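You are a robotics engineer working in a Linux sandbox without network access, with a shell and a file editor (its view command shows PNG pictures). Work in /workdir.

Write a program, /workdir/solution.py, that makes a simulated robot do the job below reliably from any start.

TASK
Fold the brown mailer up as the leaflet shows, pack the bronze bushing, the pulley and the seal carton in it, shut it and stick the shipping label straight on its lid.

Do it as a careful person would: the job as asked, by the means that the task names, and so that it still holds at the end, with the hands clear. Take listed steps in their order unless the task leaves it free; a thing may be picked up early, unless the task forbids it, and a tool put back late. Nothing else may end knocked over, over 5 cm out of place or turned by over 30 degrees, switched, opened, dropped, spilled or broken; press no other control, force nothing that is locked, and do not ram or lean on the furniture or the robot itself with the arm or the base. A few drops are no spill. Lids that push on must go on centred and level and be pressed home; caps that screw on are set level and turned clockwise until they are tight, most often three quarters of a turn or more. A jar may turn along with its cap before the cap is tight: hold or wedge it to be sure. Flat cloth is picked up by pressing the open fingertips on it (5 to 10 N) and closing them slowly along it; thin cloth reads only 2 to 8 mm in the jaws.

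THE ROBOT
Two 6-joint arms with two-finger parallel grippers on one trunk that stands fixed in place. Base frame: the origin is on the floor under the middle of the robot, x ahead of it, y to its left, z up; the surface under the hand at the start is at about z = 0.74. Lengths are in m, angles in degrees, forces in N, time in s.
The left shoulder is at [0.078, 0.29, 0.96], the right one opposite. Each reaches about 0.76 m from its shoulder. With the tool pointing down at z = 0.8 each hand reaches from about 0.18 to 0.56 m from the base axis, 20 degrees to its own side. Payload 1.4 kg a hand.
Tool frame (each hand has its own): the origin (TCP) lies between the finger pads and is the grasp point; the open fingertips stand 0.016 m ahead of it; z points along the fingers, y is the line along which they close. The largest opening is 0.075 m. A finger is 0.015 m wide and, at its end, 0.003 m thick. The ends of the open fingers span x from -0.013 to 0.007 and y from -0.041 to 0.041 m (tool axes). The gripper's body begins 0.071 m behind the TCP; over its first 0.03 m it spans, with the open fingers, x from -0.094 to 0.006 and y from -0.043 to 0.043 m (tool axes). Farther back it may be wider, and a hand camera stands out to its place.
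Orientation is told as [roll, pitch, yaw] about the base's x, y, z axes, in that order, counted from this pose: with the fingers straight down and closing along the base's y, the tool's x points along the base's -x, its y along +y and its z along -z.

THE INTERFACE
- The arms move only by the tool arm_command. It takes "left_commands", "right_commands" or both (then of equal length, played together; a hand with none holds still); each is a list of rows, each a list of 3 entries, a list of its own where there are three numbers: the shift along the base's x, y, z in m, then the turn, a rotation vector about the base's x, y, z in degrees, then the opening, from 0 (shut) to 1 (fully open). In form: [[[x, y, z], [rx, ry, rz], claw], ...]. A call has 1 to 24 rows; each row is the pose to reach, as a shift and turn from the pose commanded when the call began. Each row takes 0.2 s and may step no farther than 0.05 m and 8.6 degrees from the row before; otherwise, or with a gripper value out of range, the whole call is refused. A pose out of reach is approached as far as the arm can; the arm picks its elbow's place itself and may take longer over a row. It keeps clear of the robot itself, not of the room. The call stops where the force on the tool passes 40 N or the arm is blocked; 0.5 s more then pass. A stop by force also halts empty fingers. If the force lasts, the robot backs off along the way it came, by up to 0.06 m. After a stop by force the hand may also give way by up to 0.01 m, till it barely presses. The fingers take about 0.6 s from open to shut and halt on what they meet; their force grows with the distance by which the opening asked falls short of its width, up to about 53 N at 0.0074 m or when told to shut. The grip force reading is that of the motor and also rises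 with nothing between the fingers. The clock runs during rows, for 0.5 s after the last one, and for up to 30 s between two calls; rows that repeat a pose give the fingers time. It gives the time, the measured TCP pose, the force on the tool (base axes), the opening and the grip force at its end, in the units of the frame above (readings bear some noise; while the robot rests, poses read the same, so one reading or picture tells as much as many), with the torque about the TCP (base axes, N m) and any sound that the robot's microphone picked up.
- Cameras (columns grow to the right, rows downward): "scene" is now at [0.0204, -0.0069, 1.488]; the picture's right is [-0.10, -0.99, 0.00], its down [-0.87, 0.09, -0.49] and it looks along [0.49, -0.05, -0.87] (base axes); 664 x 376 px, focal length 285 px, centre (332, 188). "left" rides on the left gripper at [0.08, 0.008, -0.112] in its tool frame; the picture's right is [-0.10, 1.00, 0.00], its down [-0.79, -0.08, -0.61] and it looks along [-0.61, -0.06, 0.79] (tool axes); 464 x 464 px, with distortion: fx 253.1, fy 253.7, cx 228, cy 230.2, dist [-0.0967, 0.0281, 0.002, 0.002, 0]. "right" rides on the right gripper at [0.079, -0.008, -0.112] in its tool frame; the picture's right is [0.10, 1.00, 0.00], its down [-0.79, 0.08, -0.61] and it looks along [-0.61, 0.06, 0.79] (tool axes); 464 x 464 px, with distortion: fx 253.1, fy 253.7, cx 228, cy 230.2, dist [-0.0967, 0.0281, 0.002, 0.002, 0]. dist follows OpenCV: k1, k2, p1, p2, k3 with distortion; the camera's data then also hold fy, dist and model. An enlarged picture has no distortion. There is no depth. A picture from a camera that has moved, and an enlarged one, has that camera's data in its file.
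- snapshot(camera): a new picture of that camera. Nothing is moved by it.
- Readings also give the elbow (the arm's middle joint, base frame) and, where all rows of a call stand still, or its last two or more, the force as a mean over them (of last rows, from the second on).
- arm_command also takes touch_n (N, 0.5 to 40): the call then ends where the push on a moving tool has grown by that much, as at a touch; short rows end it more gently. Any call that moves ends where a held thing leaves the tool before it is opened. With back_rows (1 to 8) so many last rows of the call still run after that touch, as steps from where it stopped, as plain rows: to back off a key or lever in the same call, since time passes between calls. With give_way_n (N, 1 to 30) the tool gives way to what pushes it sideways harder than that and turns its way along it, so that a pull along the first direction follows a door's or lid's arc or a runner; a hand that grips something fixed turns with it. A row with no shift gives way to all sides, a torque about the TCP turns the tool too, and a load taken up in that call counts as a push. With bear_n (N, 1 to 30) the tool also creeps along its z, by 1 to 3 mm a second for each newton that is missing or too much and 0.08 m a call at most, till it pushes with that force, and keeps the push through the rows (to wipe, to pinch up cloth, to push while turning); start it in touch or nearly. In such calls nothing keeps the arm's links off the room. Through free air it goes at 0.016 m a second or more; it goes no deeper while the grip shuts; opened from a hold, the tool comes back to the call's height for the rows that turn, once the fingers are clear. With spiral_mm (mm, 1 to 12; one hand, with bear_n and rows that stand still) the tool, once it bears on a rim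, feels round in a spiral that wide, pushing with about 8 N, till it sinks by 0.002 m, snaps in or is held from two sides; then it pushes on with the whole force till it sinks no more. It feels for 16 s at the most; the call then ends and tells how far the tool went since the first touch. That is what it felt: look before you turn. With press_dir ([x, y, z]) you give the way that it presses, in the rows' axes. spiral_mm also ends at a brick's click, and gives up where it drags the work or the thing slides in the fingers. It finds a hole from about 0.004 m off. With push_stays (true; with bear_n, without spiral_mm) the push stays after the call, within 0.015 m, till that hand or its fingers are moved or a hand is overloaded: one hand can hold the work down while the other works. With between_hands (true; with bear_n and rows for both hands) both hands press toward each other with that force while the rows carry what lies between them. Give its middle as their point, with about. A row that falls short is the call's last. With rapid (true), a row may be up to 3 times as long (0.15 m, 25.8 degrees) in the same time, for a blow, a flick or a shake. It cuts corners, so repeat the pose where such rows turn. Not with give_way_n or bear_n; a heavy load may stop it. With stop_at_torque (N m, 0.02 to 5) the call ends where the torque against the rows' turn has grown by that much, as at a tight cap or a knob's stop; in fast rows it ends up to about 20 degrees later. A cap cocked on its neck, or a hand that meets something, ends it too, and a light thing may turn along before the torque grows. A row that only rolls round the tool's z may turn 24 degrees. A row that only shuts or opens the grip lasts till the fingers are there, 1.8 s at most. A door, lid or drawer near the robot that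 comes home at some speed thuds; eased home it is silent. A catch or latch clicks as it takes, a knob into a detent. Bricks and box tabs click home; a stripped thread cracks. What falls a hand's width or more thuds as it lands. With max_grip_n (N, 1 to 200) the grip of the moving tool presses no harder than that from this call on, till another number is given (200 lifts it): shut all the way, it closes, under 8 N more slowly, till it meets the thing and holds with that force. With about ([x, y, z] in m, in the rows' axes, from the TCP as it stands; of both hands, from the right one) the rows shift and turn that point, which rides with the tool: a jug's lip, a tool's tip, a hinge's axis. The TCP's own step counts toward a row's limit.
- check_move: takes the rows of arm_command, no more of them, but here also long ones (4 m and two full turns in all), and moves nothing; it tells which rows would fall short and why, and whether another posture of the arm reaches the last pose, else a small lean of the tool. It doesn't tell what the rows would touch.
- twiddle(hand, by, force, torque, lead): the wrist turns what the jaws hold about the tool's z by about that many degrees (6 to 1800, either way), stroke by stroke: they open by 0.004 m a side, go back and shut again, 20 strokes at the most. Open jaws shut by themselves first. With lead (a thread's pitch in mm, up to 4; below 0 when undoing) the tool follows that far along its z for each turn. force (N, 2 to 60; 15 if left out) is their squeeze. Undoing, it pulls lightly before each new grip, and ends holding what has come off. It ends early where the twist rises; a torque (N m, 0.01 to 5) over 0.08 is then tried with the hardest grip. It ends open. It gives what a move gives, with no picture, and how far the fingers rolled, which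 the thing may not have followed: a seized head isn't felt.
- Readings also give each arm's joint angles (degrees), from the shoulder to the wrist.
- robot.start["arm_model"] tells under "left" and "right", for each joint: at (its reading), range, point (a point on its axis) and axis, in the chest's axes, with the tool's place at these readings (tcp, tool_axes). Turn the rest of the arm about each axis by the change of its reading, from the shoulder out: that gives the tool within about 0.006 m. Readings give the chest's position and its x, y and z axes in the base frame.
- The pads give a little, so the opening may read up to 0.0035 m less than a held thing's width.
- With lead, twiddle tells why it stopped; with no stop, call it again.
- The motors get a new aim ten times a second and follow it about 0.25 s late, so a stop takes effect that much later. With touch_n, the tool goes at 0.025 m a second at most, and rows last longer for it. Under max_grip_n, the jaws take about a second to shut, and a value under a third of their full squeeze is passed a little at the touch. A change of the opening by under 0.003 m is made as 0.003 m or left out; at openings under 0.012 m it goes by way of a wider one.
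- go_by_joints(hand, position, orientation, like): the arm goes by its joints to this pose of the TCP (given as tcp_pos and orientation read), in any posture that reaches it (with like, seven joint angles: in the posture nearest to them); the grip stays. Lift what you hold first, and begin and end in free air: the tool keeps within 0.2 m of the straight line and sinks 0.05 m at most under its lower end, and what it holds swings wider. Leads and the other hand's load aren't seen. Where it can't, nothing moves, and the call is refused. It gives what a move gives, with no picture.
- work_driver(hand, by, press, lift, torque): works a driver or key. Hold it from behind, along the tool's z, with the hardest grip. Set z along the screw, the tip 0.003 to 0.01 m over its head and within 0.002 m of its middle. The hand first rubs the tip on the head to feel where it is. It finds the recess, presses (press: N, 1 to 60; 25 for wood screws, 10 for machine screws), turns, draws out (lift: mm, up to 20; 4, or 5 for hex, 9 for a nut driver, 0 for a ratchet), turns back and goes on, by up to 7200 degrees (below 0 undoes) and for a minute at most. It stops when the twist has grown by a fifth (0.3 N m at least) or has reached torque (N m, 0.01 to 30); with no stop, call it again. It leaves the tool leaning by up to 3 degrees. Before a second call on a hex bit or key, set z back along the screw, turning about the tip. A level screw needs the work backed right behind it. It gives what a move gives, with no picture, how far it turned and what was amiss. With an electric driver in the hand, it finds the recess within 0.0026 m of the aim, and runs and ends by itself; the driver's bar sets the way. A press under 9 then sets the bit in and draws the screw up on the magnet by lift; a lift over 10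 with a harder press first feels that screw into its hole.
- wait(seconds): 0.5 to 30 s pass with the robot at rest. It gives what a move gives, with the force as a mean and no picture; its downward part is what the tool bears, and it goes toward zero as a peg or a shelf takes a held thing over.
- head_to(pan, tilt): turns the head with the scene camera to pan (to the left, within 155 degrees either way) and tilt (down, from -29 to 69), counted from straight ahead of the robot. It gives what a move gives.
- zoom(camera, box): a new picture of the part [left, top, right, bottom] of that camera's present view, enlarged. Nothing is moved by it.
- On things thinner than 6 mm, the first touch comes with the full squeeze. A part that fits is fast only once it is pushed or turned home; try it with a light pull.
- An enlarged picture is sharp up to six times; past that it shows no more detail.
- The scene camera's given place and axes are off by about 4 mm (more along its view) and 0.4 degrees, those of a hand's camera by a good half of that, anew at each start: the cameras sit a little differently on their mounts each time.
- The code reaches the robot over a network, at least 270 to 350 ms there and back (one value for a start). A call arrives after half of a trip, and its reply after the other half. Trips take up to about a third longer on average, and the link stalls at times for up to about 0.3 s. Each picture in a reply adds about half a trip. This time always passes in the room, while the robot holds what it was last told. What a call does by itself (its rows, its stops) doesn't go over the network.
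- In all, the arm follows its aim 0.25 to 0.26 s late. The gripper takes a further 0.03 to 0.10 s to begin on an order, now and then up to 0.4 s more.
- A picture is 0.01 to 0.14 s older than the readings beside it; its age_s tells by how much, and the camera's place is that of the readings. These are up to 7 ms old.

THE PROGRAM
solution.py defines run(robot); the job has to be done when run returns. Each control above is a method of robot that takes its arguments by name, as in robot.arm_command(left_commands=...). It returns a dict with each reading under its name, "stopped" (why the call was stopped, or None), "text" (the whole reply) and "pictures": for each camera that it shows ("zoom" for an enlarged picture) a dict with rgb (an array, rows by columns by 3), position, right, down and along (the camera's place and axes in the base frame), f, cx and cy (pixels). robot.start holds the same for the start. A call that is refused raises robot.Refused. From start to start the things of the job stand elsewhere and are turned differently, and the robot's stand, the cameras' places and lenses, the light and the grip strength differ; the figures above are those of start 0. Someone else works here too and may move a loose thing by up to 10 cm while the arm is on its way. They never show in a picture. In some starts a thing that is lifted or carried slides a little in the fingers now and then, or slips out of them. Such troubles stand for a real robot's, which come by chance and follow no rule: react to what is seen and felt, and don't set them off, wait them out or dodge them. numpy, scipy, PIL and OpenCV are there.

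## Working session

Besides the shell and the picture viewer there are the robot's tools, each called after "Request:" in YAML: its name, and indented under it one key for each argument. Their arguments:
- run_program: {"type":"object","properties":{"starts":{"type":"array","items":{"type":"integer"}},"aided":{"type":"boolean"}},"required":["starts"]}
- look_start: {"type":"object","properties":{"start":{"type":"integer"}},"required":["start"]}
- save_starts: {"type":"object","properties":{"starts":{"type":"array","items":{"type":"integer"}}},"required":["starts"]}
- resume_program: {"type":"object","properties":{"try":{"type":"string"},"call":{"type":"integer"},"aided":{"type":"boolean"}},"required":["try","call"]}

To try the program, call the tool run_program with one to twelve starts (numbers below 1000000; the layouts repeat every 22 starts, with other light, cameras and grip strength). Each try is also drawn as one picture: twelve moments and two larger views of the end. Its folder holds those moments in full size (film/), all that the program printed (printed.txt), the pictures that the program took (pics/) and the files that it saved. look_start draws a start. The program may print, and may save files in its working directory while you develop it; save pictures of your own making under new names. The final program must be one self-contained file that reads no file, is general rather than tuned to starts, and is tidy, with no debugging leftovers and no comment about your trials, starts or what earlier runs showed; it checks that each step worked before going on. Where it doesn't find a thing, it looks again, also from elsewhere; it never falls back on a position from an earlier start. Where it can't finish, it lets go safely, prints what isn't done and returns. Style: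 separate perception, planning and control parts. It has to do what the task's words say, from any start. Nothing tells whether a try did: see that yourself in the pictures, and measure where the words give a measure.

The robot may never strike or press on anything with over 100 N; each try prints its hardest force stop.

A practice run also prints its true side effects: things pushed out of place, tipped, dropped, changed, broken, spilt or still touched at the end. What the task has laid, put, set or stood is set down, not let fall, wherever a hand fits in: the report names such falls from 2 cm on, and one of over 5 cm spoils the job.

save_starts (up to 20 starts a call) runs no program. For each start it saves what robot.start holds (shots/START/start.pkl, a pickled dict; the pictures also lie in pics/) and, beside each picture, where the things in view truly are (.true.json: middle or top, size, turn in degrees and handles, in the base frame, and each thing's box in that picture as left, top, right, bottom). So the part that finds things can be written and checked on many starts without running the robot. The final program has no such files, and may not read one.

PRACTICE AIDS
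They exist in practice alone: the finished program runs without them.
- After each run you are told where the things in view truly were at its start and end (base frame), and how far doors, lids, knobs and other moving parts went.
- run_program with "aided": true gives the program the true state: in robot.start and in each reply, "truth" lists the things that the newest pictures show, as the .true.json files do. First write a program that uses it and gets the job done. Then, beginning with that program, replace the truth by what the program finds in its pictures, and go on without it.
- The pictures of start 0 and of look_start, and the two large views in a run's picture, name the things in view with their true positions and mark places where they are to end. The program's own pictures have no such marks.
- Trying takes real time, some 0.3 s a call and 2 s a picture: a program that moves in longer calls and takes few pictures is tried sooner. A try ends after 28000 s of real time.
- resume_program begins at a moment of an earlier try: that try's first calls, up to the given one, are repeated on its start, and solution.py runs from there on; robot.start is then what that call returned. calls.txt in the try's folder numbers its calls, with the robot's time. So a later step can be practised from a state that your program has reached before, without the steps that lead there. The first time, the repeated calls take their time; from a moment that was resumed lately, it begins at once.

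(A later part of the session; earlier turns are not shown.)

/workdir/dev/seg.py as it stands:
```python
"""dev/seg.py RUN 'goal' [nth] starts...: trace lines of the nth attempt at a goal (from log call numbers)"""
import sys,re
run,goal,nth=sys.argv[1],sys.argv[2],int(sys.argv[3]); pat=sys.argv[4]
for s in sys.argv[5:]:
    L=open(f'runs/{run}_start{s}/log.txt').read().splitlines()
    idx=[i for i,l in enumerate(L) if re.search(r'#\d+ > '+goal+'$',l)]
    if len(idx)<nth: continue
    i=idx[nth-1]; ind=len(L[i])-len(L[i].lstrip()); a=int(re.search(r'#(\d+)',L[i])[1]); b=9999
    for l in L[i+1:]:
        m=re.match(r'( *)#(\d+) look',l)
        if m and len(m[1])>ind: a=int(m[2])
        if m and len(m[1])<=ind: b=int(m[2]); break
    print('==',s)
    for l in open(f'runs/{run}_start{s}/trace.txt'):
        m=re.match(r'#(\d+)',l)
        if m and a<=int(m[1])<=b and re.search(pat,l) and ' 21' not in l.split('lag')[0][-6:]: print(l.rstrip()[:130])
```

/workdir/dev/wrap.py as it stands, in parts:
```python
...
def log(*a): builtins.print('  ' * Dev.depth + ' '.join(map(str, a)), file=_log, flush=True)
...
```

Request:
run_program:
  starts: [21,31,35,101,106,111,102,32,113,124,132,127]
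  aided: true

```text
start 21: the program ran to its end; ended at 1220 s after 491 calls; force stops 0; side effects: none; picture: runs/115_start21/film.png
truly, at the start (base frame, m): brown mailer middle [0.494, -0.153, 0.741], turned 26.0 degrees; bronze bushing middle [0.506, 0.258, 0.749], turned 156.0 degrees; brown mailer inside top [0.493, -0.149, 0.743], turned 26.0 degrees; pulley middle [0.532, 0.158, 0.748], turned 57.0 degrees; seal carton middle [0.312, 0.337, 0.748], turned 2.0 degrees; shipping label middle [0.389, -0.375, 0.815], turned -84.0 degrees; brown mailer left back ear middle [0.357, -0.129, 0.741], turned to 0.0 degrees (shut 90.0, open 0.0); brown mailer left outer wall middle [0.382, -0.207, 0.741], turned to -0.0 degrees (shut 90.0, open 0.0); brown mailer left wall top middle [0.35, -0.223, 0.741], turned to -0.0 degrees (shut 90.0, open 0.0); brown mailer left inner wall middle [0.32, -0.237, 0.741], turned to -0.0 degrees (shut 90.0, open 0.0); brown mailer left lid wing middle [0.328, -0.051, 0.741], turned to 0.0 degrees (shut 90.0, open 0.0); brown mailer left front ear middle [0.429, -0.275, 0.741], turned to -0.0 degrees (shut 90.0, open 0.0); brown mailer back wall middle [0.458, -0.078, 0.741], turned to -0.0 degrees (shut 90.0, open 0.0); brown mailer tuck flap middle [0.388, 0.065, 0.741], turned to -0.0 degrees (shut 90.0, open 0.0); brown mailer lid middle [0.422, -0.005, 0.741], turned to -0.0 degrees (shut 90.0, open 0.0); label feeder middle [0.436, -0.37, 0.777], turned -84.0 degrees
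truly, at the end (base frame, m): brown mailer middle [0.406, 0.139, 0.741], turned -88.0 degrees; bronze bushing middle [0.377, 0.499, 0.749], turned -157.0 degrees; brown mailer inside top [0.41, 0.139, 0.743], turned -88.0 degrees; pulley middle [0.527, 0.398, 0.748], turned 90.0 degrees; seal carton middle [0.486, 0.497, 0.748], turned -72.0 degrees; shipping label middle [0.389, -0.375, 0.815], turned -84.0 degrees; label feeder middle [0.436, -0.37, 0.777], turned -84.0 degrees; brown mailer left inner wall middle [0.397, 0.332, 0.742], turned to -0.0 degrees (shut 90.0, open 0.0); brown mailer left front ear middle [0.354, 0.249, 0.771], turned to 4.6 degrees (shut 90.0, open 0.0); brown mailer left wall top middle [0.399, 0.298, 0.742], turned to 0.4 degrees (shut 90.0, open 0.0); brown mailer left outer wall middle [0.4, 0.263, 0.742], turned to 0.1 degrees (shut 90.0, open 0.0); brown mailer left lid wing middle [0.504, 0.248, 0.84], turned to 1.3 degrees (shut 90.0, open 0.0); brown mailer left back ear middle [0.442, 0.227, 0.777], turned to 98.0 degrees (shut 90.0, open 0.0); brown mailer front wall middle [0.357, 0.136, 0.773], turned to 95.3 degrees (shut 90.0, open 0.0)
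truly, parts that move: brown mailer left back ear turns from 90 (shut) to 0 (open) degrees: 0 at the start, -70.1 to 172 on the way, 98 at the end; brown mailer left outer wall turns from 90 (shut) to 0 (open) degrees: -0 at the start, -0.3 to 2.4 on the way, 0.1 at the end; brown mailer left wall top turns from 90 (shut) to 0 (open) degrees: -0 at the start, -0 to 0.4 on the way, 0.4 at the end; brown mailer left inner wall turns from 90 (shut) to 0 (open) degrees: -0 at the start, -0 to -0 on the way, -0 at the end; brown mailer left lid wing turns from 90 (shut) to 0 (open) degrees: 0 at the start, 0 to 5 on the way, 1.3 at the end; brown mailer left front ear turns from 90 (shut) to 0 (open) degrees: -0 at the start, -78.2 to 21.2 on the way, 4.6 at the end; brown mailer back wall turns from 90 (shut) to 0 (open) degrees: -0 at the start, -0 to 159.3 on the way, 71 at the end; brown mailer tuck flap turns from 90 (shut) to 0 (open) degrees: -0 at the start, -0 to 50.7 on the way, 21.5 at the end

start 31: the program ran to its end; ended at 2206 s after 945 calls; force stops 0; side effects: none; picture: runs/115_start31/film.png
truly, at the start (base frame, m): brown mailer middle [0.39, -0.023, 0.741], turned -106.0 degrees; bronze bushing middle [0.387, 0.231, 0.749], turned 57.0 degrees; brown mailer inside top [0.394, -0.024, 0.743], turned -106.0 degrees; pulley middle [0.388, 0.328, 0.748], turned -35.0 degrees; seal carton middle [0.594, 0.126, 0.748], turned -97.0 degrees; shipping label middle [0.584, -0.354, 0.815], turned -116.0 degrees; brown mailer left front ear middle [0.344, 0.108, 0.741], turned to -0.0 degrees (shut 90.0, open 0.0); brown mailer left wall top middle [0.435, 0.13, 0.741], turned to -0.0 degrees (shut 90.0, open 0.0); brown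 mailer left inner wall middle [0.445, 0.163, 0.741], turned to -0.0 degrees (shut 90.0, open 0.0); brown mailer left outer wall middle [0.425, 0.097, 0.741], turned to -0.0 degrees (shut 90.0, open 0.0); brown mailer front wall middle [0.311, 0.0, 0.741], turned to 0.0 degrees (shut 90.0, open 0.0); brown mailer right inner wall middle [0.336, -0.209, 0.741], turned to -0.0 degrees (shut 90.0, open 0.0); brown mailer left back ear middle [0.5, 0.062, 0.741], turned to 0.0 degrees (shut 90.0, open 0.0); brown mailer right wall top middle [0.345, -0.177, 0.741], turned to -0.0 degrees (shut 90.0, open 0.0); brown mailer right outer wall middle [0.355, -0.143, 0.741], turned to -0.0 degrees (shut 90.0, open 0.0); brown mailer right front ear middle [0.28, -0.108, 0.741], turned to -0.0 degrees (shut 90.0, open 0.0)
truly, at the end (base frame, m): brown mailer middle [0.394, 0.032, 0.741], turned -93.0 degrees; bronze bushing middle [0.399, 0.078, 0.752], turned 91.0 degrees; shipping label middle [0.397, 0.005, 0.804], turned -93.0 degrees; brown mailer left wall top middle [0.398, 0.122, 0.805], turned to 81.4 degrees (shut 90.0, open 0.0); label feeder middle [0.628, -0.375, 0.777], turned -116.0 degrees; brown mailer left outer wall middle [0.398, 0.125, 0.773], turned to 89.6 degrees (shut 90.0, open 0.0); brown mailer left inner wall middle [0.398, 0.118, 0.775], turned to 97.8 degrees (shut 90.0, open 0.0)
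truly, parts that move: brown mailer left front ear turns from 90 (shut) to 0 (open) degrees: -0 at the start, -77.9 to 172 on the way, 89.5 at the end; brown mailer left wall top turns from 90 (shut) to 0 (open) degrees: -0 at the start, -0.9 to 98.7 on the way, 81.4 at the end; brown mailer left inner wall turns from 90 (shut) to 0 (open) degrees: -0 at the start, -0.1 to 101.4 on the way, 97.8 at the end; brown mailer left outer wall turns from 90 (shut) to 0 (open) degrees: -0 at the start, -0.1 to 90.6 on the way, 89.6 at the end; brown mailer front wall turns from 90 (shut) to 0 (open) degrees: 0 at the start, 0 to 162.7 on the way, 89.3 at the end; brown mailer right inner wall turns from 90 (shut) to 0 (open) degrees: -0 at the start, -0 to 110.7 on the way, 97.9 at the end; brown mailer left back ear turns from 90 (shut) to 0 (open) degrees: 0 at the start, -70.2 to 172 on the way, 89.5 at the end; brown mailer right wall top turns from 90 (shut) to 0 (open) degrees: -0 at the start, -0.5 to 98.1 on the way, 81.3 at the end

start 35: the program ran to its end; ended at 2149 s after 909 calls; force stops 0; side effects: none; picture: runs/115_start35/film.png
truly, at the start (base frame, m): brown mailer middle [0.472, -0.017, 0.741], turned -102.0 degrees; bronze bushing middle [0.622, 0.334, 0.749], turned 112.0 degrees; brown mailer inside top [0.476, -0.018, 0.743], turned -102.0 degrees; pulley middle [0.439, 0.241, 0.748], turned 146.0 degrees; seal carton middle [0.596, 0.231, 0.748], turned -82.0 degrees; shipping label middle [0.499, -0.423, 0.815], turned -94.0 degrees; brown mailer right front ear middle [0.368, -0.109, 0.741], turned to -0.0 degrees (shut 90.0, open 0.0); brown mailer front wall middle [0.391, 0.001, 0.741], turned to 0.0 degrees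 (shut 90.0, open 0.0); brown mailer right outer wall middle [0.445, -0.139, 0.741], turned to -0.0 degrees (shut 90.0, open 0.0); brown mailer right wall top middle [0.438, -0.173, 0.741], turned to -0.0 degrees (shut 90.0, open 0.0); brown mailer right inner wall middle [0.43, -0.206, 0.741], turned to -0.0 degrees (shut 90.0, open 0.0); brown mailer right back ear middle [0.527, -0.145, 0.741], turned to 0.0 degrees (shut 90.0, open 0.0); brown mailer left front ear middle [0.417, 0.11, 0.741], turned to -0.0 degrees (shut 90.0, open 0.0); brown mailer back wall middle [0.553, -0.035, 0.741], turned to -0.0 degrees (shut 90.0, open 0.0); brown mailer left outer wall middle [0.499, 0.105, 0.741], turned to -0.0 degrees (shut 90.0, open 0.0); brown mailer right lid wing middle [0.61, -0.155, 0.741], turned to 0.0 degrees (shut 90.0, open 0.0)
truly, at the end (base frame, m): brown mailer middle [0.39, 0.03, 0.741], turned -93.0 degrees; bronze bushing middle [0.397, 0.084, 0.752], turned 71.0 degrees; shipping label middle [0.395, 0.006, 0.804], turned -93.0 degrees; label feeder middle [0.547, -0.427, 0.777], turned -94.0 degrees; brown mailer left wall top middle [0.394, 0.12, 0.805], turned to 80.3 degrees (shut 90.0, open 0.0); brown mailer left outer wall middle [0.394, 0.123, 0.773], turned to 89.6 degrees (shut 90.0, open 0.0)
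truly, parts that move: brown mailer right front ear turns from 90 (shut) to 0 (open) degrees: -0 at the start, -77.5 to 172 on the way, 89.5 at the end; brown mailer front wall turns from 90 (shut) to 0 (open) degrees: 0 at the start, 0 to 162.5 on the way, 89.3 at the end; brown mailer right outer wall turns from 90 (shut) to 0 (open) degrees: -0 at the start, -0.1 to 90.9 on the way, 89.6 at the end; brown mailer right wall top turns from 90 (shut) to 0 (open) degrees: -0 at the start, -0.6 to 95.6 on the way, 80.9 at the end; brown mailer right inner wall turns from 90 (shut) to 0 (open) degrees: -0 at the start, -0 to 110.6 on the way, 98.3 at the end; brown mailer right back ear turns from 90 (shut) to 0 (open) degrees: 0 at the start, -69.6 to 172 on the way, 89.5 at the end; brown mailer left front ear turns from 90 (shut) to 0 (open) degrees: -0 at the start, -77.1 to 171.9 on the way, 89.5 at the end; brown mailer back wall turns from 90 (shut) to 0 (open) degrees: -0 at the start, -0.1 to 158.5 on the way, 91.1 at the end

start 101: the program ran to its end; ended at 1974 s after 847 calls; force stops 0; side effects: none; picture: runs/115_start101/film.png
truly, at the start (base frame, m): brown mailer middle [0.472, -0.017, 0.741], turned -102.0 degrees; bronze bushing middle [0.622, 0.335, 0.749], turned 112.0 degrees; brown mailer inside top [0.476, -0.018, 0.743], turned -102.0 degrees; pulley middle [0.439, 0.241, 0.748], turned 146.0 degrees; seal carton middle [0.596, 0.231, 0.748], turned -82.0 degrees; shipping label middle [0.499, -0.423, 0.815], turned -94.0 degrees; brown mailer right front ear middle [0.368, -0.109, 0.741], turned to -0.0 degrees (shut 90.0, open 0.0); brown mailer front wall middle [0.391, 0.001, 0.741], turned to 0.0 degrees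 (shut 90.0, open 0.0); brown mailer right outer wall middle [0.445, -0.139, 0.741], turned to -0.0 degrees (shut 90.0, open 0.0); brown mailer right wall top middle [0.438, -0.173, 0.741], turned to -0.0 degrees (shut 90.0, open 0.0); brown mailer right inner wall middle [0.43, -0.206, 0.741], turned to -0.0 degrees (shut 90.0, open 0.0); brown mailer left front ear middle [0.417, 0.111, 0.741], turned to -0.0 degrees (shut 90.0, open 0.0); brown mailer right back ear middle [0.527, -0.144, 0.741], turned to 0.0 degrees (shut 90.0, open 0.0); brown mailer back wall middle [0.553, -0.035, 0.741], turned to -0.0 degrees (shut 90.0, open 0.0); brown mailer left outer wall middle [0.499, 0.105, 0.741], turned to -0.0 degrees (shut 90.0, open 0.0); brown mailer left wall top middle [0.507, 0.139, 0.741], turned to -0.0 degrees (shut 90.0, open 0.0)
truly, at the end (base frame, m): brown mailer middle [0.407, 0.033, 0.741], turned -91.0 degrees; bronze bushing middle [0.407, 0.085, 0.752], turned 80.0 degrees; shipping label middle [0.411, 0.012, 0.804], turned -92.0 degrees; label feeder middle [0.547, -0.426, 0.777], turned -94.0 degrees; brown mailer left wall top middle [0.409, 0.123, 0.805], turned to 81.7 degrees (shut 90.0, open 0.0); brown mailer left outer wall middle [0.409, 0.127, 0.773], turned to 89.6 degrees (shut 90.0, open 0.0)
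truly, parts that move: brown mailer right front ear turns from 90 (shut) to 0 (open) degrees: -0 at the start, -78.5 to 172 on the way, 89.5 at the end; brown mailer front wall turns from 90 (shut) to 0 (open) degrees: 0 at the start, 0 to 162.9 on the way, 89.3 at the end; brown mailer right outer wall turns from 90 (shut) to 0 (open) degrees: -0 at the start, -0.1 to 90.9 on the way, 89.6 at the end; brown mailer right wall top turns from 90 (shut) to 0 (open) degrees: -0 at the start, -0 to 97.6 on the way, 82 at the end; brown mailer right inner wall turns from 90 (shut) to 0 (open) degrees: -0 at the start, -0 to 110.8 on the way, 97.2 at the end; brown mailer left front ear turns from 90 (shut) to 0 (open) degrees: -0 at the start, -78.5 to 172 on the way, 89.5 at the end; brown mailer right back ear turns from 90 (shut) to 0 (open) degrees: 0 at the start, -39.4 to 172 on the way, 89.5 at the end; brown mailer back wall turns from 90 (shut) to 0 (open) degrees: -0 at the start, -0 to 158.9 on the way, 91.1 at the end

start 106: the program ran to its end; ended at 2066 s after 854 calls; force stops 1, the hardest at 40 N; side effects: none; picture: runs/115_start106/film.png
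truly, at the start (base frame, m): brown mailer middle [0.447, 0.017, 0.741], turned -79.0 degrees; bronze bushing middle [0.427, 0.408, 0.749], turned 124.0 degrees; brown mailer inside top [0.451, 0.018, 0.743], turned -79.0 degrees; pulley middle [0.53, 0.365, 0.748], turned 5.0 degrees; seal carton middle [0.561, 0.281, 0.748], turned -6.0 degrees; shipping label middle [0.589, -0.223, 0.815], turned -109.0 degrees; brown mailer left inner wall middle [0.409, 0.207, 0.741], turned to -0.0 degrees (shut 90.0, open 0.0); brown mailer left wall top middle [0.415, 0.174, 0.741], turned to -0.0 degrees (shut 90.0, open 0.0); brown mailer left outer wall middle [0.422, 0.14, 0.741], turned to -0.0 degrees (shut 90.0, open 0.0); brown mailer left front ear middle [0.345, 0.111, 0.741], turned to -0.0 degrees (shut 90.0, open 0.0); brown mailer left back ear middle [0.505, 0.143, 0.741], turned to 0.0 degrees (shut 90.0, open 0.0); brown mailer left lid wing middle [0.587, 0.152, 0.741], turned to 0.0 degrees (shut 90.0, open 0.0); brown mailer right inner wall middle [0.485, -0.173, 0.741], turned to -0.0 degrees (shut 90.0, open 0.0); brown mailer front wall middle [0.366, 0.001, 0.741], turned to 0.0 degrees (shut 90.0, open 0.0); brown mailer right front ear middle [0.389, -0.109, 0.741], turned to -0.0 degrees (shut 90.0, open 0.0); brown mailer right wall top middle [0.478, -0.14, 0.741], turned to -0.0 degrees (shut 90.0, open 0.0)
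truly, at the end (base frame, m): brown mailer middle [0.409, 0.035, 0.741], turned -91.0 degrees; bronze bushing middle [0.426, 0.092, 0.752], turned 112.0 degrees; shipping label middle [0.416, 0.007, 0.804], turned -89.0 degrees; brown mailer left wall top middle [0.41, 0.125, 0.805], turned to 81.2 degrees (shut 90.0, open 0.0); brown mailer left outer wall middle [0.41, 0.128, 0.773], turned to 89.6 degrees (shut 90.0, open 0.0)
truly, parts that move: brown mailer left inner wall turns from 90 (shut) to 0 (open) degrees: -0 at the start, -0.1 to 110 on the way, 98.1 at the end; brown mailer left wall top turns from 90 (shut) to 0 (open) degrees: -0 at the start, -0.1 to 98 on the way, 81.2 at the end; brown mailer left outer wall turns from 90 (shut) to 0 (open) degrees: -0 at the start, -0.9 to 90.6 on the way, 89.6 at the end; brown mailer left front ear turns from 90 (shut) to 0 (open) degrees: -0 at the start, -78.1 to 172 on the way, 89.5 at the end; brown mailer left back ear turns from 90 (shut) to 0 (open) degrees: 0 at the start, -60.6 to 172 on the way, 89.5 at the end; brown mailer left lid wing turns from 90 (shut) to 0 (open) degrees: 0 at the start, -0.1 to 172 on the way, 96.9 at the end; brown mailer right inner wall turns from 90 (shut) to 0 (open) degrees: -0 at the start, -0.1 to 110.3 on the way, 100.1 at the end; brown mailer front wall turns from 90 (shut) to 0 (open) degrees: 0 at the start, 0 to 162.8 on the way, 89.3 at the end

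start 111: the program ran to its end; ended at 2248 s after 979 calls; force stops 1, the hardest at 40 N; side effects: none; picture: runs/115_start111/film.png
truly, at the start (base frame, m): brown mailer middle [0.532, 0.1, 0.741], turned 131.0 degrees; bronze bushing middle [0.402, 0.443, 0.749], turned -126.0 degrees; brown mailer inside top [0.529, 0.097, 0.743], turned 131.0 degrees; pulley middle [0.413, 0.338, 0.748], turned 26.0 degrees; seal carton middle [0.616, 0.275, 0.748], turned -121.0 degrees; shipping label middle [0.575, -0.277, 0.815], turned -113.0 degrees; brown mailer tuck flap middle [0.351, -0.06, 0.741], turned to -0.0 degrees (shut 90.0, open 0.0); brown mailer right lid wing middle [0.339, 0.07, 0.741], turned to 0.0 degrees (shut 90.0, open 0.0); brown mailer right inner wall middle [0.404, 0.245, 0.741], turned to -0.0 degrees (shut 90.0, open 0.0); brown mailer right wall top middle [0.426, 0.22, 0.741], turned to -0.0 degrees (shut 90.0, open 0.0); brown mailer lid middle [0.409, -0.009, 0.741], turned to -0.0 degrees (shut 90.0, open 0.0); brown mailer right outer wall middle [0.449, 0.194, 0.741], turned to -0.0 degrees (shut 90.0, open 0.0); brown mailer right back ear middle [0.396, 0.13, 0.741], turned to 0.0 degrees (shut 90.0, open 0.0); brown mailer back wall middle [0.47, 0.045, 0.741], turned to -0.0 degrees (shut 90.0, open 0.0); brown mailer right front ear middle [0.519, 0.238, 0.741], turned to -0.0 degrees (shut 90.0, open 0.0); brown mailer left lid wing middle [0.479, -0.087, 0.741], turned to 0.0 degrees (shut 90.0, open 0.0)
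truly, at the end (base frame, m): brown mailer middle [0.412, 0.027, 0.741], turned -91.0 degrees; bronze bushing middle [0.411, 0.074, 0.752], turned -118.0 degrees; shipping label middle [0.421, 0.005, 0.805], turned -91.0 degrees; brown mailer left wall top middle [0.414, 0.117, 0.805], turned to 82.8 degrees (shut 90.0, open 0.0)
truly, parts that move: brown mailer tuck flap turns from 90 (shut) to 0 (open) degrees: -0 at the start, -0 to 133 on the way, 88.1 at the end; brown mailer right lid wing turns from 90 (shut) to 0 (open) degrees: 0 at the start, 0 to 172 on the way, 96.8 at the end; brown mailer right inner wall turns from 90 (shut) to 0 (open) degrees: -0 at the start, -0 to 110.7 on the way, 97.3 at the end; brown mailer right wall top turns from 90 (shut) to 0 (open) degrees: -0 at the start, -0 to 89.9 on the way, 82 at the end; brown mailer lid turns from 90 (shut) to 0 (open) degrees: -0 at the start, -62.4 to 91.5 on the way, 91.5 at the end; brown mailer right outer wall turns from 90 (shut) to 0 (open) degrees: -0 at the start, -0.1 to 90.9 on the way, 89.6 at the end; brown mailer right back ear turns from 90 (shut) to 0 (open) degrees: 0 at the start, -66.4 to 172 on the way, 89.5 at the end; brown mailer back wall turns from 90 (shut) to 0 (open) degrees: -0 at the start, -0.1 to 157.4 on the way, 91.1 at the end

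start 102: the program ran to its end; ended at 2149 s after 903 calls; force stops 0; side effects: none; picture: runs/115_start102/film.png
truly, at the start (base frame, m): brown mailer middle [0.425, -0.04, 0.741], turned -87.0 degrees; bronze bushing middle [0.616, 0.253, 0.749], turned 130.0 degrees; brown mailer inside top [0.429, -0.04, 0.743], turned -87.0 degrees; pulley middle [0.391, 0.333, 0.748], turned -80.0 degrees; seal carton middle [0.477, 0.256, 0.748], turned 62.0 degrees; shipping label middle [0.513, -0.358, 0.815], turned -93.0 degrees; label feeder middle [0.561, -0.36, 0.777], turned -93.0 degrees; brown mailer right inner wall middle [0.435, -0.233, 0.741], turned to -0.0 degrees (shut 90.0, open 0.0); brown mailer right wall top middle [0.433, -0.2, 0.741], turned to -0.0 degrees (shut 90.0, open 0.0); brown mailer right front ear middle [0.349, -0.157, 0.741], turned to -0.0 degrees (shut 90.0, open 0.0); brown mailer right outer wall middle [0.432, -0.165, 0.741], turned to -0.0 degrees (shut 90.0, open 0.0); brown mailer right back ear middle [0.512, -0.148, 0.741], turned to 0.0 degrees (shut 90.0, open 0.0)
truly, at the end (base frame, m): brown mailer middle [0.395, 0.036, 0.741], turned -94.0 degrees; bronze bushing middle [0.398, 0.091, 0.752], turned 117.0 degrees; shipping label middle [0.397, 0.012, 0.804], turned -94.0 degrees; label feeder middle [0.561, -0.36, 0.777], turned -93.0 degrees; brown mailer left wall top middle [0.401, 0.126, 0.805], turned to 81.0 degrees (shut 90.0, open 0.0); brown mailer left outer wall middle [0.401, 0.129, 0.773], turned to 89.6 degrees (shut 90.0, open 0.0); brown mailer left inner wall middle [0.401, 0.122, 0.775], turned to 98.2 degrees (shut 90.0, open 0.0)
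truly, parts that move: brown mailer right inner wall turns from 90 (shut) to 0 (open) degrees: -0 at the start, -0 to 109.9 on the way, 98.1 at the end; brown mailer right wall top turns from 90 (shut) to 0 (open) degrees: -0 at the start, -0.1 to 91 on the way, 81.2 at the end; brown mailer right front ear turns from 90 (shut) to 0 (open) degrees: -0 at the start, -71.1 to 172 on the way, 89.5 at the end; brown mailer right outer wall turns from 90 (shut) to 0 (open) degrees: -0 at the start, -0.1 to 90.9 on the way, 89.6 at the end; brown mailer right back ear turns from 90 (shut) to 0 (open) degrees: 0 at the start, -39.1 to 172 on the way, 89.5 at the end; brown mailer left inner wall turns from 90 (shut) to 0 (open) degrees: -0 at the start, -0 to 108 on the way, 98.2 at the end; brown mailer left wall top turns from 90 (shut) to 0 (open) degrees: -0 at the start, -0 to 98.7 on the way, 81 at the end; brown mailer left front ear turns from 90 (shut) to 0 (open) degrees: -0 at the start, -71.1 to 172 on the way, 89.5 at the end

start 32: the program ran to its end; ended at 2200 s after 908 calls; force stops 1, the hardest at 40 N; side effects: none; picture: runs/115_start32/film.png
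truly, at the start (base frame, m): brown mailer middle [0.492, 0.093, 0.741], turned -76.0 degrees; bronze bushing middle [0.465, 0.484, 0.749], turned 74.0 degrees; brown mailer inside top [0.496, 0.094, 0.743], turned -76.0 degrees; pulley middle [0.456, 0.388, 0.748], turned -90.0 degrees; seal carton middle [0.572, 0.316, 0.748], turned 110.0 degrees; shipping label middle [0.572, -0.245, 0.815], turned -80.0 degrees; brown mailer front wall middle [0.412, 0.073, 0.741], turned to 0.0 degrees (shut 90.0, open 0.0); brown mailer right front ear middle [0.441, -0.036, 0.741], turned to -0.0 degrees (shut 90.0, open 0.0); brown mailer left front ear middle [0.386, 0.182, 0.741], turned to -0.0 degrees (shut 90.0, open 0.0); brown mailer right outer wall middle [0.523, -0.028, 0.741], turned to -0.0 degrees (shut 90.0, open 0.0); brown mailer right wall top middle [0.532, -0.062, 0.741], turned to -0.0 degrees (shut 90.0, open 0.0); brown mailer right inner wall middle [0.54, -0.094, 0.741], turned to -0.0 degrees (shut 90.0, open 0.0); brown mailer left outer wall middle [0.461, 0.215, 0.741], turned to -0.0 degrees (shut 90.0, open 0.0); brown mailer left wall top middle [0.453, 0.248, 0.741], turned to -0.0 degrees (shut 90.0, open 0.0); brown mailer back wall middle [0.573, 0.114, 0.741], turned to -0.0 degrees (shut 90.0, open 0.0); brown mailer right back ear middle [0.599, 0.004, 0.741], turned to 0.0 degrees (shut 90.0, open 0.0)
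truly, at the end (base frame, m): brown mailer middle [0.397, 0.028, 0.741], turned -92.0 degrees; bronze bushing middle [0.406, 0.082, 0.752], turned 59.0 degrees; shipping label middle [0.403, 0.003, 0.804], turned -93.0 degrees; brown mailer left wall top middle [0.399, 0.118, 0.805], turned to 81.4 degrees (shut 90.0, open 0.0)
truly, parts that move: brown mailer front wall turns from 90 (shut) to 0 (open) degrees: 0 at the start, 0 to 162.7 on the way, 89.3 at the end; brown mailer right front ear turns from 90 (shut) to 0 (open) degrees: -0 at the start, -77.9 to 172 on the way, 89.5 at the end; brown mailer left front ear turns from 90 (shut) to 0 (open) degrees: -0 at the start, -77.9 to 172 on the way, 89.5 at the end; brown mailer right outer wall turns from 90 (shut) to 0 (open) degrees: -0 at the start, -0.1 to 90.6 on the way, 89.6 at the end; brown mailer right wall top turns from 90 (shut) to 0 (open) degrees: -0 at the start, -0.5 to 98.1 on the way, 79.9 at the end; brown mailer right inner wall turns from 90 (shut) to 0 (open) degrees: -0 at the start, -0 to 108.8 on the way, 99.3 at the end; brown mailer left outer wall turns from 90 (shut) to 0 (open) degrees: -0 at the start, -1.2 to 90.6 on the way, 89.6 at the end; brown mailer left wall top turns from 90 (shut) to 0 (open) degrees: -0 at the start, -0.6 to 98.2 on the way, 81.4 at the end

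start 113: the program ran to its end; ended at 1358 s after 531 calls; force stops 0; side effects: mp box is still touched; mp box right side is still touched; mp box right inner is still touched; picture: runs/115_start113/film.png
truly, at the start (base frame, m): brown mailer middle [0.338, -0.001, 0.741], turned -105.0 degrees; bronze bushing middle [0.548, 0.393, 0.749], turned -131.0 degrees; brown mailer inside top [0.342, -0.002, 0.743], turned -105.0 degrees; pulley middle [0.503, 0.249, 0.748], turned -151.0 degrees; seal carton middle [0.418, 0.375, 0.748], turned 86.0 degrees; shipping label middle [0.409, -0.378, 0.815], turned -92.0 degrees; brown mailer right front ear middle [0.23, -0.088, 0.741], turned to -0.0 degrees (shut 90.0, open 0.0); brown mailer front wall middle [0.258, 0.02, 0.741], turned to 0.0 degrees (shut 90.0, open 0.0); brown mailer right outer wall middle [0.305, -0.122, 0.741], turned to -0.0 degrees (shut 90.0, open 0.0); brown mailer right wall top middle [0.296, -0.156, 0.741], turned to -0.0 degrees (shut 90.0, open 0.0); brown mailer right inner wall middle [0.287, -0.188, 0.741], turned to -0.0 degrees (shut 90.0, open 0.0); brown mailer right back ear middle [0.387, -0.131, 0.741], turned to 0.0 degrees (shut 90.0, open 0.0); brown mailer back wall middle [0.418, -0.023, 0.741], turned to -0.0 degrees (shut 90.0, open 0.0); brown mailer left front ear middle [0.289, 0.129, 0.741], turned to -0.0 degrees (shut 90.0, open 0.0); brown mailer left outer wall middle [0.371, 0.119, 0.741], turned to -0.0 degrees (shut 90.0, open 0.0); brown mailer right lid wing middle [0.469, -0.146, 0.741], turned to 0.0 degrees (shut 90.0, open 0.0)
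truly, at the end (base frame, m): brown mailer middle [0.279, -0.453, 0.9], turned -108.0 degrees; bronze bushing middle [0.548, 0.393, 0.749], turned -131.0 degrees; pulley middle [0.388, 0.531, 0.748], turned -99.0 degrees; seal carton middle [0.301, 0.546, 0.748], turned -18.0 degrees; shipping label middle [0.409, -0.378, 0.815], turned -92.0 degrees; brown mailer right front ear middle [0.234, -0.528, 0.948], turned to 89.5 degrees (shut 90.0, open 0.0); brown mailer right outer wall middle [0.26, -0.541, 0.94], turned to 89.8 degrees (shut 90.0, open 0.0); brown mailer right inner wall middle [0.262, -0.535, 0.941], turned to 101.8 degrees (shut 90.0, open 0.0); brown mailer right wall top middle [0.271, -0.538, 0.97], turned to 78.6 degrees (shut 90.0, open 0.0); brown mailer front wall middle [0.242, -0.436, 0.946], turned to 87.4 degrees (shut 90.0, open 0.0); brown mailer back wall middle [0.335, -0.47, 0.914], turned to 90.1 degrees (shut 90.0, open 0.0); brown mailer right lid wing middle [0.343, -0.575, 0.994], turned to 0.1 degrees (shut 90.0, open 0.0); brown mailer lid middle [0.376, -0.476, 0.982], turned to -20.2 degrees (shut 90.0, open 0.0); brown mailer left front ear middle [0.291, -0.352, 0.929], turned to 72.7 degrees (shut 90.0, open 0.0); brown mailer left back ear middle [0.348, -0.369, 0.908], turned to 61.9 degrees (shut 90.0, open 0.0); brown mailer left outer wall middle [0.318, -0.335, 0.886], turned to -1.5 degrees (shut 90.0, open 0.0)
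truly, parts that move: brown mailer right front ear turns from 90 (shut) to 0 (open) degrees: -0 at the start, -78.2 to 172 on the way, 89.5 at the end; brown mailer front wall turns from 90 (shut) to 0 (open) degrees: 0 at the start, 0 to 162.8 on the way, 87.4 at the end; brown mailer right outer wall turns from 90 (shut) to 0 (open) degrees: -0 at the start, -0.1 to 90.6 on the way, 89.8 at the end; brown mailer right wall top turns from 90 (shut) to 0 (open) degrees: -0 at the start, -0.7 to 98.1 on the way, 78.6 at the end; brown mailer right inner wall turns from 90 (shut) to 0 (open) degrees: -0 at the start, -0 to 110.2 on the way, 101.8 at the end; brown mailer right back ear turns from 90 (shut) to 0 (open) degrees: 0 at the start, -70.2 to 171.3 on the way, 89.5 at the end; brown mailer back wall turns from 90 (shut) to 0 (open) degrees: -0 at the start, -0.1 to 158.6 on the way, 90.1 at the end; brown mailer left front ear turns from 90 (shut) to 0 (open) degrees: -0 at the start, -78.2 to 172 on the way, 72.7 at the end

start 124: the program ran to its end; ended at 2171 s after 934 calls; force stops 0; side effects: none; picture: runs/115_start124/film.png
truly, at the start (base frame, m): brown mailer middle [0.425, -0.04, 0.741], turned -87.0 degrees; bronze bushing middle [0.616, 0.253, 0.749], turned 130.0 degrees; brown mailer inside top [0.429, -0.04, 0.743], turned -87.0 degrees; pulley middle [0.391, 0.333, 0.748], turned -80.0 degrees; seal carton middle [0.477, 0.256, 0.748], turned 62.0 degrees; shipping label middle [0.513, -0.358, 0.815], turned -93.0 degrees; brown mailer front wall middle [0.342, -0.045, 0.741], turned to 0.0 degrees (shut 90.0, open 0.0); brown mailer right front ear middle [0.349, -0.157, 0.741], turned to -0.0 degrees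 (shut 90.0, open 0.0); brown mailer right outer wall middle [0.431, -0.165, 0.741], turned to -0.0 degrees (shut 90.0, open 0.0); brown mailer left front ear middle [0.337, 0.068, 0.741], turned to -0.0 degrees (shut 90.0, open 0.0); brown mailer right wall top middle [0.433, -0.2, 0.741], turned to -0.0 degrees (shut 90.0, open 0.0); brown mailer right inner wall middle [0.435, -0.234, 0.741], turned to -0.0 degrees (shut 90.0, open 0.0); brown mailer back wall middle [0.508, -0.036, 0.741], turned to -0.0 degrees (shut 90.0, open 0.0); brown mailer left outer wall middle [0.418, 0.085, 0.741], turned to -0.0 degrees (shut 90.0, open 0.0); brown mailer right back ear middle [0.512, -0.148, 0.741], turned to 0.0 degrees (shut 90.0, open 0.0); brown mailer left wall top middle [0.416, 0.12, 0.741], turned to -0.0 degrees (shut 90.0, open 0.0)
truly, at the end (base frame, m): brown mailer middle [0.417, 0.029, 0.741], turned -88.0 degrees; bronze bushing middle [0.416, 0.085, 0.752], turned 123.0 degrees; shipping label middle [0.42, 0.008, 0.804], turned -88.0 degrees; label feeder middle [0.561, -0.361, 0.777], turned -93.0 degrees; brown mailer left wall top middle [0.413, 0.119, 0.805], turned to 81.7 degrees (shut 90.0, open 0.0)
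truly, parts that move: brown mailer front wall turns from 90 (shut) to 0 (open) degrees: 0 at the start, 0 to 160.2 on the way, 89.3 at the end; brown mailer right front ear turns from 90 (shut) to 0 (open) degrees: -0 at the start, -69.2 to 172 on the way, 89.5 at the end; brown mailer right outer wall turns from 90 (shut) to 0 (open) degrees: -0 at the start, -1.5 to 90.6 on the way, 89.6 at the end; brown mailer left front ear turns from 90 (shut) to 0 (open) degrees: -0 at the start, -69.2 to 172 on the way, 89.5 at the end; brown mailer right wall top turns from 90 (shut) to 0 (open) degrees: -0 at the start, -4.3 to 98.1 on the way, 81.2 at the end; brown mailer right inner wall turns from 90 (shut) to 0 (open) degrees: -0 at the start, -0.1 to 109.5 on the way, 98.1 at the end; brown mailer back wall turns from 90 (shut) to 0 (open) degrees: -0 at the start, -0 to 159.2 on the way, 91.1 at the end; brown mailer left outer wall turns from 90 (shut) to 0 (open) degrees: -0 at the start, -0.1 to 90.7 on the way, 89.6 at the end

start 132: the program ran to its end; ended at 311 s after 144 calls; force stops 1, the hardest at 40 N; side effects: none; picture: runs/115_start132/film.png
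truly, at the start (base frame, m): brown mailer middle [0.463, -0.066, 0.741], turned -105.0 degrees; bronze bushing middle [0.603, 0.104, 0.749], turned 174.0 degrees; brown mailer inside top [0.467, -0.067, 0.743], turned -105.0 degrees; pulley middle [0.301, 0.223, 0.748], turned 62.0 degrees; seal carton middle [0.385, 0.219, 0.748], turned -57.0 degrees; shipping label middle [0.402, -0.423, 0.815], turned -96.0 degrees; brown mailer left front ear middle [0.414, 0.064, 0.741], turned to -0.0 degrees (shut 90.0, open 0.0); brown mailer right front ear middle [0.355, -0.153, 0.741], turned to -0.0 degrees (shut 90.0, open 0.0); brown mailer front wall middle [0.383, -0.044, 0.741], turned to 0.0 degrees (shut 90.0, open 0.0); brown mailer left outer wall middle [0.496, 0.055, 0.741], turned to -0.0 degrees (shut 90.0, open 0.0); brown mailer left wall top middle [0.505, 0.088, 0.741], turned to -0.0 degrees (shut 90.0, open 0.0); brown mailer right outer wall middle [0.43, -0.187, 0.741], turned to -0.0 degrees (shut 90.0, open 0.0); brown mailer right wall top middle [0.421, -0.22, 0.741], turned to -0.0 degrees (shut 90.0, open 0.0); brown mailer right inner wall middle [0.412, -0.253, 0.741], turned to -0.0 degrees (shut 90.0, open 0.0); brown mailer left inner wall middle [0.514, 0.121, 0.741], turned to -0.0 degrees (shut 90.0, open 0.0); brown mailer right back ear middle [0.512, -0.196, 0.741], turned to 0.0 degrees (shut 90.0, open 0.0)
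truly, at the end (base frame, m): brown mailer middle [0.463, -0.066, 0.741], turned -105.0 degrees; bronze bushing middle [0.603, 0.104, 0.749], turned 174.0 degrees; brown mailer inside top [0.467, -0.067, 0.743], turned -105.0 degrees; pulley middle [0.301, 0.223, 0.748], turned 62.0 degrees; seal carton middle [0.385, 0.219, 0.748], turned -57.0 degrees; shipping label middle [0.402, -0.423, 0.815], turned -96.0 degrees; label feeder middle [0.449, -0.428, 0.777], turned -96.0 degrees; brown mailer right inner wall middle [0.412, -0.253, 0.741], turned to -0.0 degrees (shut 90.0, open 0.0); brown mailer right wall top middle [0.421, -0.22, 0.741], turned to -0.0 degrees (shut 90.0, open 0.0); brown mailer right outer wall middle [0.43, -0.187, 0.741], turned to -0.0 degrees (shut 90.0, open 0.0); brown mailer right front ear middle [0.355, -0.153, 0.741], turned to -0.0 degrees (shut 90.0, open 0.0)
truly, parts that move: brown mailer left front ear turns from 90 (shut) to 0 (open) degrees: -0 at the start, -0 to -0 on the way, -0 at the end; brown mailer right front ear turns from 90 (shut) to 0 (open) degrees: -0 at the start, -0 to -0 on the way, -0 at the end; brown mailer front wall turns from 90 (shut) to 0 (open) degrees: 0 at the start, 0 to 0 on the way, 0 at the end; brown mailer left outer wall turns from 90 (shut) to 0 (open) degrees: -0 at the start, -0 to -0 on the way, -0 at the end; brown mailer left wall top turns from 90 (shut) to 0 (open) degrees: -0 at the start, -0 to -0 on the way, -0 at the end; brown mailer right outer wall turns from 90 (shut) to 0 (open) degrees: -0 at the start, -0 to -0 on the way, -0 at the end; brown mailer right wall top turns from 90 (shut) to 0 (open) degrees: -0 at the start, -0 to -0 on the way, -0 at the end; brown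 mailer right inner wall turns from 90 (shut) to 0 (open) degrees: -0 at the start, -0 to -0 on the way, -0 at the end

start 127: the program ran to its end; ended at 2226 s after 925 calls; force stops 0; side effects: none; picture: runs/115_start127/film.png
truly, at the start (base frame, m): brown mailer middle [0.355, 0.072, 0.741], turned -90.0 degrees; bronze bushing middle [0.327, 0.325, 0.749], turned 34.0 degrees; brown mailer inside top [0.359, 0.072, 0.743], turned -90.0 degrees; pulley middle [0.62, 0.294, 0.748], turned -5.0 degrees; seal carton middle [0.551, 0.303, 0.748], turned -72.0 degrees; shipping label middle [0.571, -0.268, 0.815], turned -58.0 degrees; brown mailer right front ear middle [0.273, -0.041, 0.741], turned to -0.0 degrees (shut 90.0, open 0.0); brown mailer left inner wall middle [0.354, 0.265, 0.741], turned to -0.0 degrees (shut 90.0, open 0.0); brown mailer left wall top middle [0.354, 0.232, 0.741], turned to -0.0 degrees (shut 90.0, open 0.0); brown mailer left front ear middle [0.273, 0.184, 0.741], turned to -0.0 degrees (shut 90.0, open 0.0); brown mailer left outer wall middle [0.354, 0.197, 0.741], turned to -0.0 degrees (shut 90.0, open 0.0); brown mailer right outer wall middle [0.355, -0.053, 0.741], turned to -0.0 degrees (shut 90.0, open 0.0); brown mailer right wall top middle [0.355, -0.088, 0.741], turned to -0.0 degrees (shut 90.0, open 0.0); brown mailer front wall middle [0.272, 0.071, 0.741], turned to -0.0 degrees (shut 90.0, open 0.0); brown mailer right inner wall middle [0.355, -0.122, 0.741], turned to -0.0 degrees (shut 90.0, open 0.0); brown mailer left back ear middle [0.436, 0.184, 0.741], turned to 0.0 degrees (shut 90.0, open 0.0)
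truly, at the end (base frame, m): brown mailer middle [0.397, 0.03, 0.741], turned -88.0 degrees; bronze bushing middle [0.408, 0.083, 0.752], turned 60.0 degrees; shipping label middle [0.401, 0.01, 0.804], turned -89.0 degrees; brown mailer left wall top middle [0.394, 0.12, 0.805], turned to 81.7 degrees (shut 90.0, open 0.0); brown mailer left outer wall middle [0.394, 0.124, 0.773], turned to 89.6 degrees (shut 90.0, open 0.0); brown mailer left inner wall middle [0.394, 0.117, 0.775], turned to 97.6 degrees (shut 90.0, open 0.0)
truly, parts that move: brown mailer right front ear turns from 90 (shut) to 0 (open) degrees: -0 at the start, -78.8 to 172 on the way, 89.5 at the end; brown mailer left inner wall turns from 90 (shut) to 0 (open) degrees: -0 at the start, -0 to 110.6 on the way, 97.6 at the end; brown mailer left wall top turns from 90 (shut) to 0 (open) degrees: -0 at the start, -0.6 to 98.4 on the way, 81.7 at the end; brown mailer left front ear turns from 90 (shut) to 0 (open) degrees: -0 at the start, -78.8 to 172 on the way, 89.5 at the end; brown mailer left outer wall turns from 90 (shut) to 0 (open) degrees: -0 at the start, -1.4 to 90.6 on the way, 89.6 at the end; brown mailer right outer wall turns from 90 (shut) to 0 (open) degrees: -0 at the start, -0.1 to 90.9 on the way, 89.6 at the end; brown mailer right wall top turns from 90 (shut) to 0 (open) degrees: -0 at the start, -0.7 to 90.2 on the way, 80 at the end; brown mailer front wall turns from 90 (shut) to 0 (open) degrees: -0 at the start, -0 to 163.1 on the way, 89.3 at the end
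```

```bash
cd /workdir && cat > dev/sum.sh <<'EOF'
#!/bin/bash
# dev/sum.sh RUN: troubles of each start
cd /workdir; for r in runs/$1_start*; do echo "$(basename $r): $(grep -h 'Trouble\|FAILED\|CRASH\|FINISHED' $r/log.txt | sed 's/^ *!! Trouble with //' | cut -c1-${W:-90} | uniq -c | sed 's/^ *1 //; s/^ *//' | tr '\n' '|' | cut -c1-600)"; done
EOF
chmod +x dev/sum.sh; dev/sum.sh 115
```

```text
115_start101: FINISHED|
115_start102: setting the bronze bushing aside: the bronze bushing is not square in the grip|the left front ear: the left hand is held up|FINISHED|
115_start106: the front wall: stopped in row 4 (left hand): the force on the tool passed its limit at 40|FINISHED|
115_start111: setting the bronze bushing aside: stopped in row 4 (left hand): the held thing left the to|the left front ear: the left hand is held up|packing the seal carton: stopped in row 6 (left hand): the held thing left the tool; the c|the lid: stopped in row 2 (left hand): the force on the tool passed its limit at 40 N (the|FINISHED|
115_start113: the left front ear: the left hand is held up|the right side wall: right hand out of reach, approached as far as the arm can: row 2 (row|FAILED the mailer does not look as it should|
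115_start124: the right front ear: the right hand is held up|the right side wall: the right hand is held up|FINISHED|
115_start127: the left front ear: the left hand is held up|FINISHED|
115_start132: 3 setting the pulley aside: the pulley is not square in the grip|setting the pulley aside: stopped in row 1 (left hand): the force on the tool passed its l|setting the pulley aside: the pulley is not square in the grip|FAILED setting the pulley aside did not come right|
115_start21: setting the bronze bushing aside: the bronze bushing is not square in the grip|the right front ear: the right hand is held up|FAILED the mailer does not look as it should|
115_start31: the left front ear: the left hand is held up|packing the seal carton: the seal carton is not square in the grip|FINISHED|
115_start32: dragging the blank: stopped in row 9 (left hand): the force on the tool passed its limit a|the left front ear: the left hand is held up|FINISHED|
115_start35: the left front ear: the left hand is held up|FINISHED|
```

```bash
cd /workdir && python3 dev/seg.py 115 'the left front ear' 1 '^#\d+ l' 102 111 113 127 | grep -v "\[-[0-9]* -1[0-9][0-9] [0-9]*\]"; python3 dev/seg.py 115 'the left front ear' 2 '^#\d+ l' 102 111 | grep -v "\[-[0-9]* -1[0-9][0-9] [0-9]*\]"; python3 dev/seg.py 115 'the left front ear' 1 '^#\d+ l' 101 21| grep -v "\[-[0-9]* -1[0-9][0-9] [0-9]*\]"; grep -n '"left front ear"\|front ear\|{side} front\| ear' src/10_base.py
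```

```text
== 102
#344 l [-117 -74 11] lag[-2 1 -2] F[-0 -2 1] w0  fw=84 lfe=-24
#345 l [-129 -50 14] lag[-1 4 0] F[1 -3 1] w0  fw=92 lfe=8
#346 l [-117 -44 19] lag[3 18 5] F[-2 -3 -2] w0  fw=97 lfe=21
#347 l [-94 -49 32] lag[8 29 2] F[-5 -6 4] w0 (407,135,-92) fw=99
#348 l [-111 -38 102] lag[-2 1 0] F[-0 0 -1] w0  fw=95 lfe=4
== 111
#385 l [-116 -80 7] lag[1 3 2] F[1 -1 -2] w0  lfe=-31
#386 l [-127 -56 12] lag[-3 5 1] F[0 -3 1] w0  fw=88 lfe=-0
#387 l [-116 -46 14] lag[-3 17 4] F[1 -5 3] w0 (401,132,-91) fw=98 lfe=20
#388 l [-100 -40 23] lag[6 22 8] F[-5 -3 -1] w0 (405,130,-94)
#389 l [-78 -50 25] lag[8 23 -1] F[-6 -2 5] w0 (408,128,-95)
#390 l [-96 -40 94] lag[-2 1 1] F[0 1 -2] w0  lfe=5
== 113
#318 l [-117 -74 9] lag[-1 -0 -0] F[1 -3 2] w0  fw=85 lfe=-24
#319 l [-129 -49 15] lag[-1 2 -0] F[-0 -3 0] w0  fw=92 lfe=11
#320 l [-118 -41 20] lag[3 15 2] F[-2 -4 -2] w0 (400,133,-89) fw=96 lfe=25
#321 l [-96 -45 26] lag[9 25 8] F[-6 -3 -1] w0 (402,132,-90) fw=98
#322 l [-108 -45 100] lag[-2 2 0] F[0 1 -2] w0  fw=96 lfe=5
== 127
#340 l [-115 -78 8] lag[-1 1 1] F[1 -2 2] w0  fw=83 lfe=-29
#341 l [-127 -54 14] lag[-3 3 -0] F[0 -2 2] w0  fw=87 lfe=2
#342 l [-118 -44 16] lag[-1 16 2] F[-0 -5 1] w0  fw=97 lfe=20
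#343 l [-100 -46 24] lag[6 27 7] F[-4 -3 -2] w0 (401,131,-91) fw=100 lO=-1
#344 l [-112 -46 96] lag[-2 2 1] F[0 -0 -1] w0  fw=97 lfe=5
== 102
#382 l [-164 -93 71] lag[2 4 2] F[1 -1 1] w0
#383 l [-135 -91 20] lag[0 4 0] F[-0 0 2] w0
#384 l [-132 -86 11] lag[2 -1 0] F[-0 -0 2] w0
#385 l [-129 -88 10] lag[-0 1 1] F[-0 1 1] w0
#386 l [-129 -87 10] lag[-1 0 1] F[-0 -1 1] w0
#387 l [-125 -50 14] lag[-0 0 1] F[-0 -3 1] w0  fw=83 lfe=22
#389 l [-86 -20 31] lag[-0 1 2] F[-2 3 -1] w0  lfe=107
#390 l [-59 -41 19] lag[-2 10 4] F[-1 2 -1] w0  lfe=171
#391 l [-58 -43 20] lag[2 4 2] F[-2 4 -1] w0  fw=79
#393 l [-102 -20 27] lag[-3 2 -0] F[1 -3 2] w0  lfe=99
#394 l [-132 -18 80] lag[-1 -2 -0] F[1 0 -2] w0
== 111
#440 l [-163 -92 70] lag[0 3 4] F[1 -0 2] w0
#441 l [-136 -89 20] lag[2 2 2] F[-1 -0 1] w0
#442 l [-130 -87 10] lag[1 1 2] F[0 -1 2] w0
#443 l [-128 -88 9] lag[-1 1 3] F[-0 -1 0] w0
#444 l [-127 -87 10] lag[-2 1 2] F[-0 -0 1] w0
#445 l [-127 -87 10] lag[-2 0 2] F[-1 0 1] w0
#446 l [-125 -51 14] lag[1 3 0] F[1 -3 2] w0  fw=85 lfe=17
#447 l [-115 -27 20] lag[1 4 0] F[-0 -3 1] w0  lfe=54
#448 l [-86 -21 30] lag[-0 2 3] F[-2 4 -2] w0  lfe=109
#449 l [-61 -39 22] lag[-2 8 -0] F[-1 -2 1] w0  fw=82 lfe=164
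#450 l [-59 -44 20] lag[1 5 1] F[-2 5 -2] w0 (402,135,-90) fw=80 lfe=172
#452 l [-106 -23 24] lag[0 4 1] F[1 -3 1] w0  lfe=98
#453 l [-135 -19 75] lag[0 -1 3] F[0 -1 -1] w0
== 101
#332 l [-115 -78 8] lag[-1 1 1] F[0 -1 2] w0  fw=85 lfe=-27
#333 l [-127 -56 12] lag[-3 5 2] F[1 -3 1] w0  fw=87 lfe=2
#334 l [-118 -45 15] lag[-1 16 3] F[0 -5 1] w0  fw=96 lfe=24
#335 l [-98 -28 27] lag[4 9 5] F[-2 -0 -3] w0  fw=93 lfe=86
#336 l [-68 -34 24] lag[-2 6 0] F[-1 3 1] w0  fw=90 lfe=147
#337 l [-56 -48 19] lag[-1 5 2] F[0 -1 2] w0  fw=81 lfe=172
#339 l [-102 -23 24] lag[-2 2 5] F[0 0 1] w0  lfe=97
#340 l [-118 -24 84] lag[-1 -1 2] F[1 -0 -2] w0
== 21
#389 l [-114 -77 10] lag[-2 0 -1] F[1 -3 2] w0  fw=84 lfe=-28
#390 l [-127 -55 12] lag[-3 3 1] F[1 -3 1] w0  fw=88 lfe=1
#391 l [-117 -47 15] lag[-2 18 3] F[-0 -5 2] w0  fw=97 lfe=21
#392 l [-99 -40 25] lag[5 22 6] F[-5 -3 -2] w0 (408,133,-93)
#393 l [-69 -48 28] lag[-1 20 -4] F[-2 -1 2] w0 (411,131,-95) lfe=5
#394 l [-53 -63 27] lag[-4 20 -7] F[1 -3 4] w0
#396 l [-100 -24 26] lag[-3 4 2] F[1 1 -1] w0 (416,130,-98)
#397 l [-117 -25 86] lag[-2 -0 -0] F[-1 1 -2] w0
113:    ear = [(90, 55), (134.5, 55), (138.3, 59), (138.3, 97), (114, 111.3), (90, 113.3)]
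127:        panels[side + " front ear"] = Panel("front wall", (90, 0), along_y, ear, (s, -1))
128:        panels[side + " back ear"] = Panel("back wall", (90, 0), along_y, ear, (s, 1))
```

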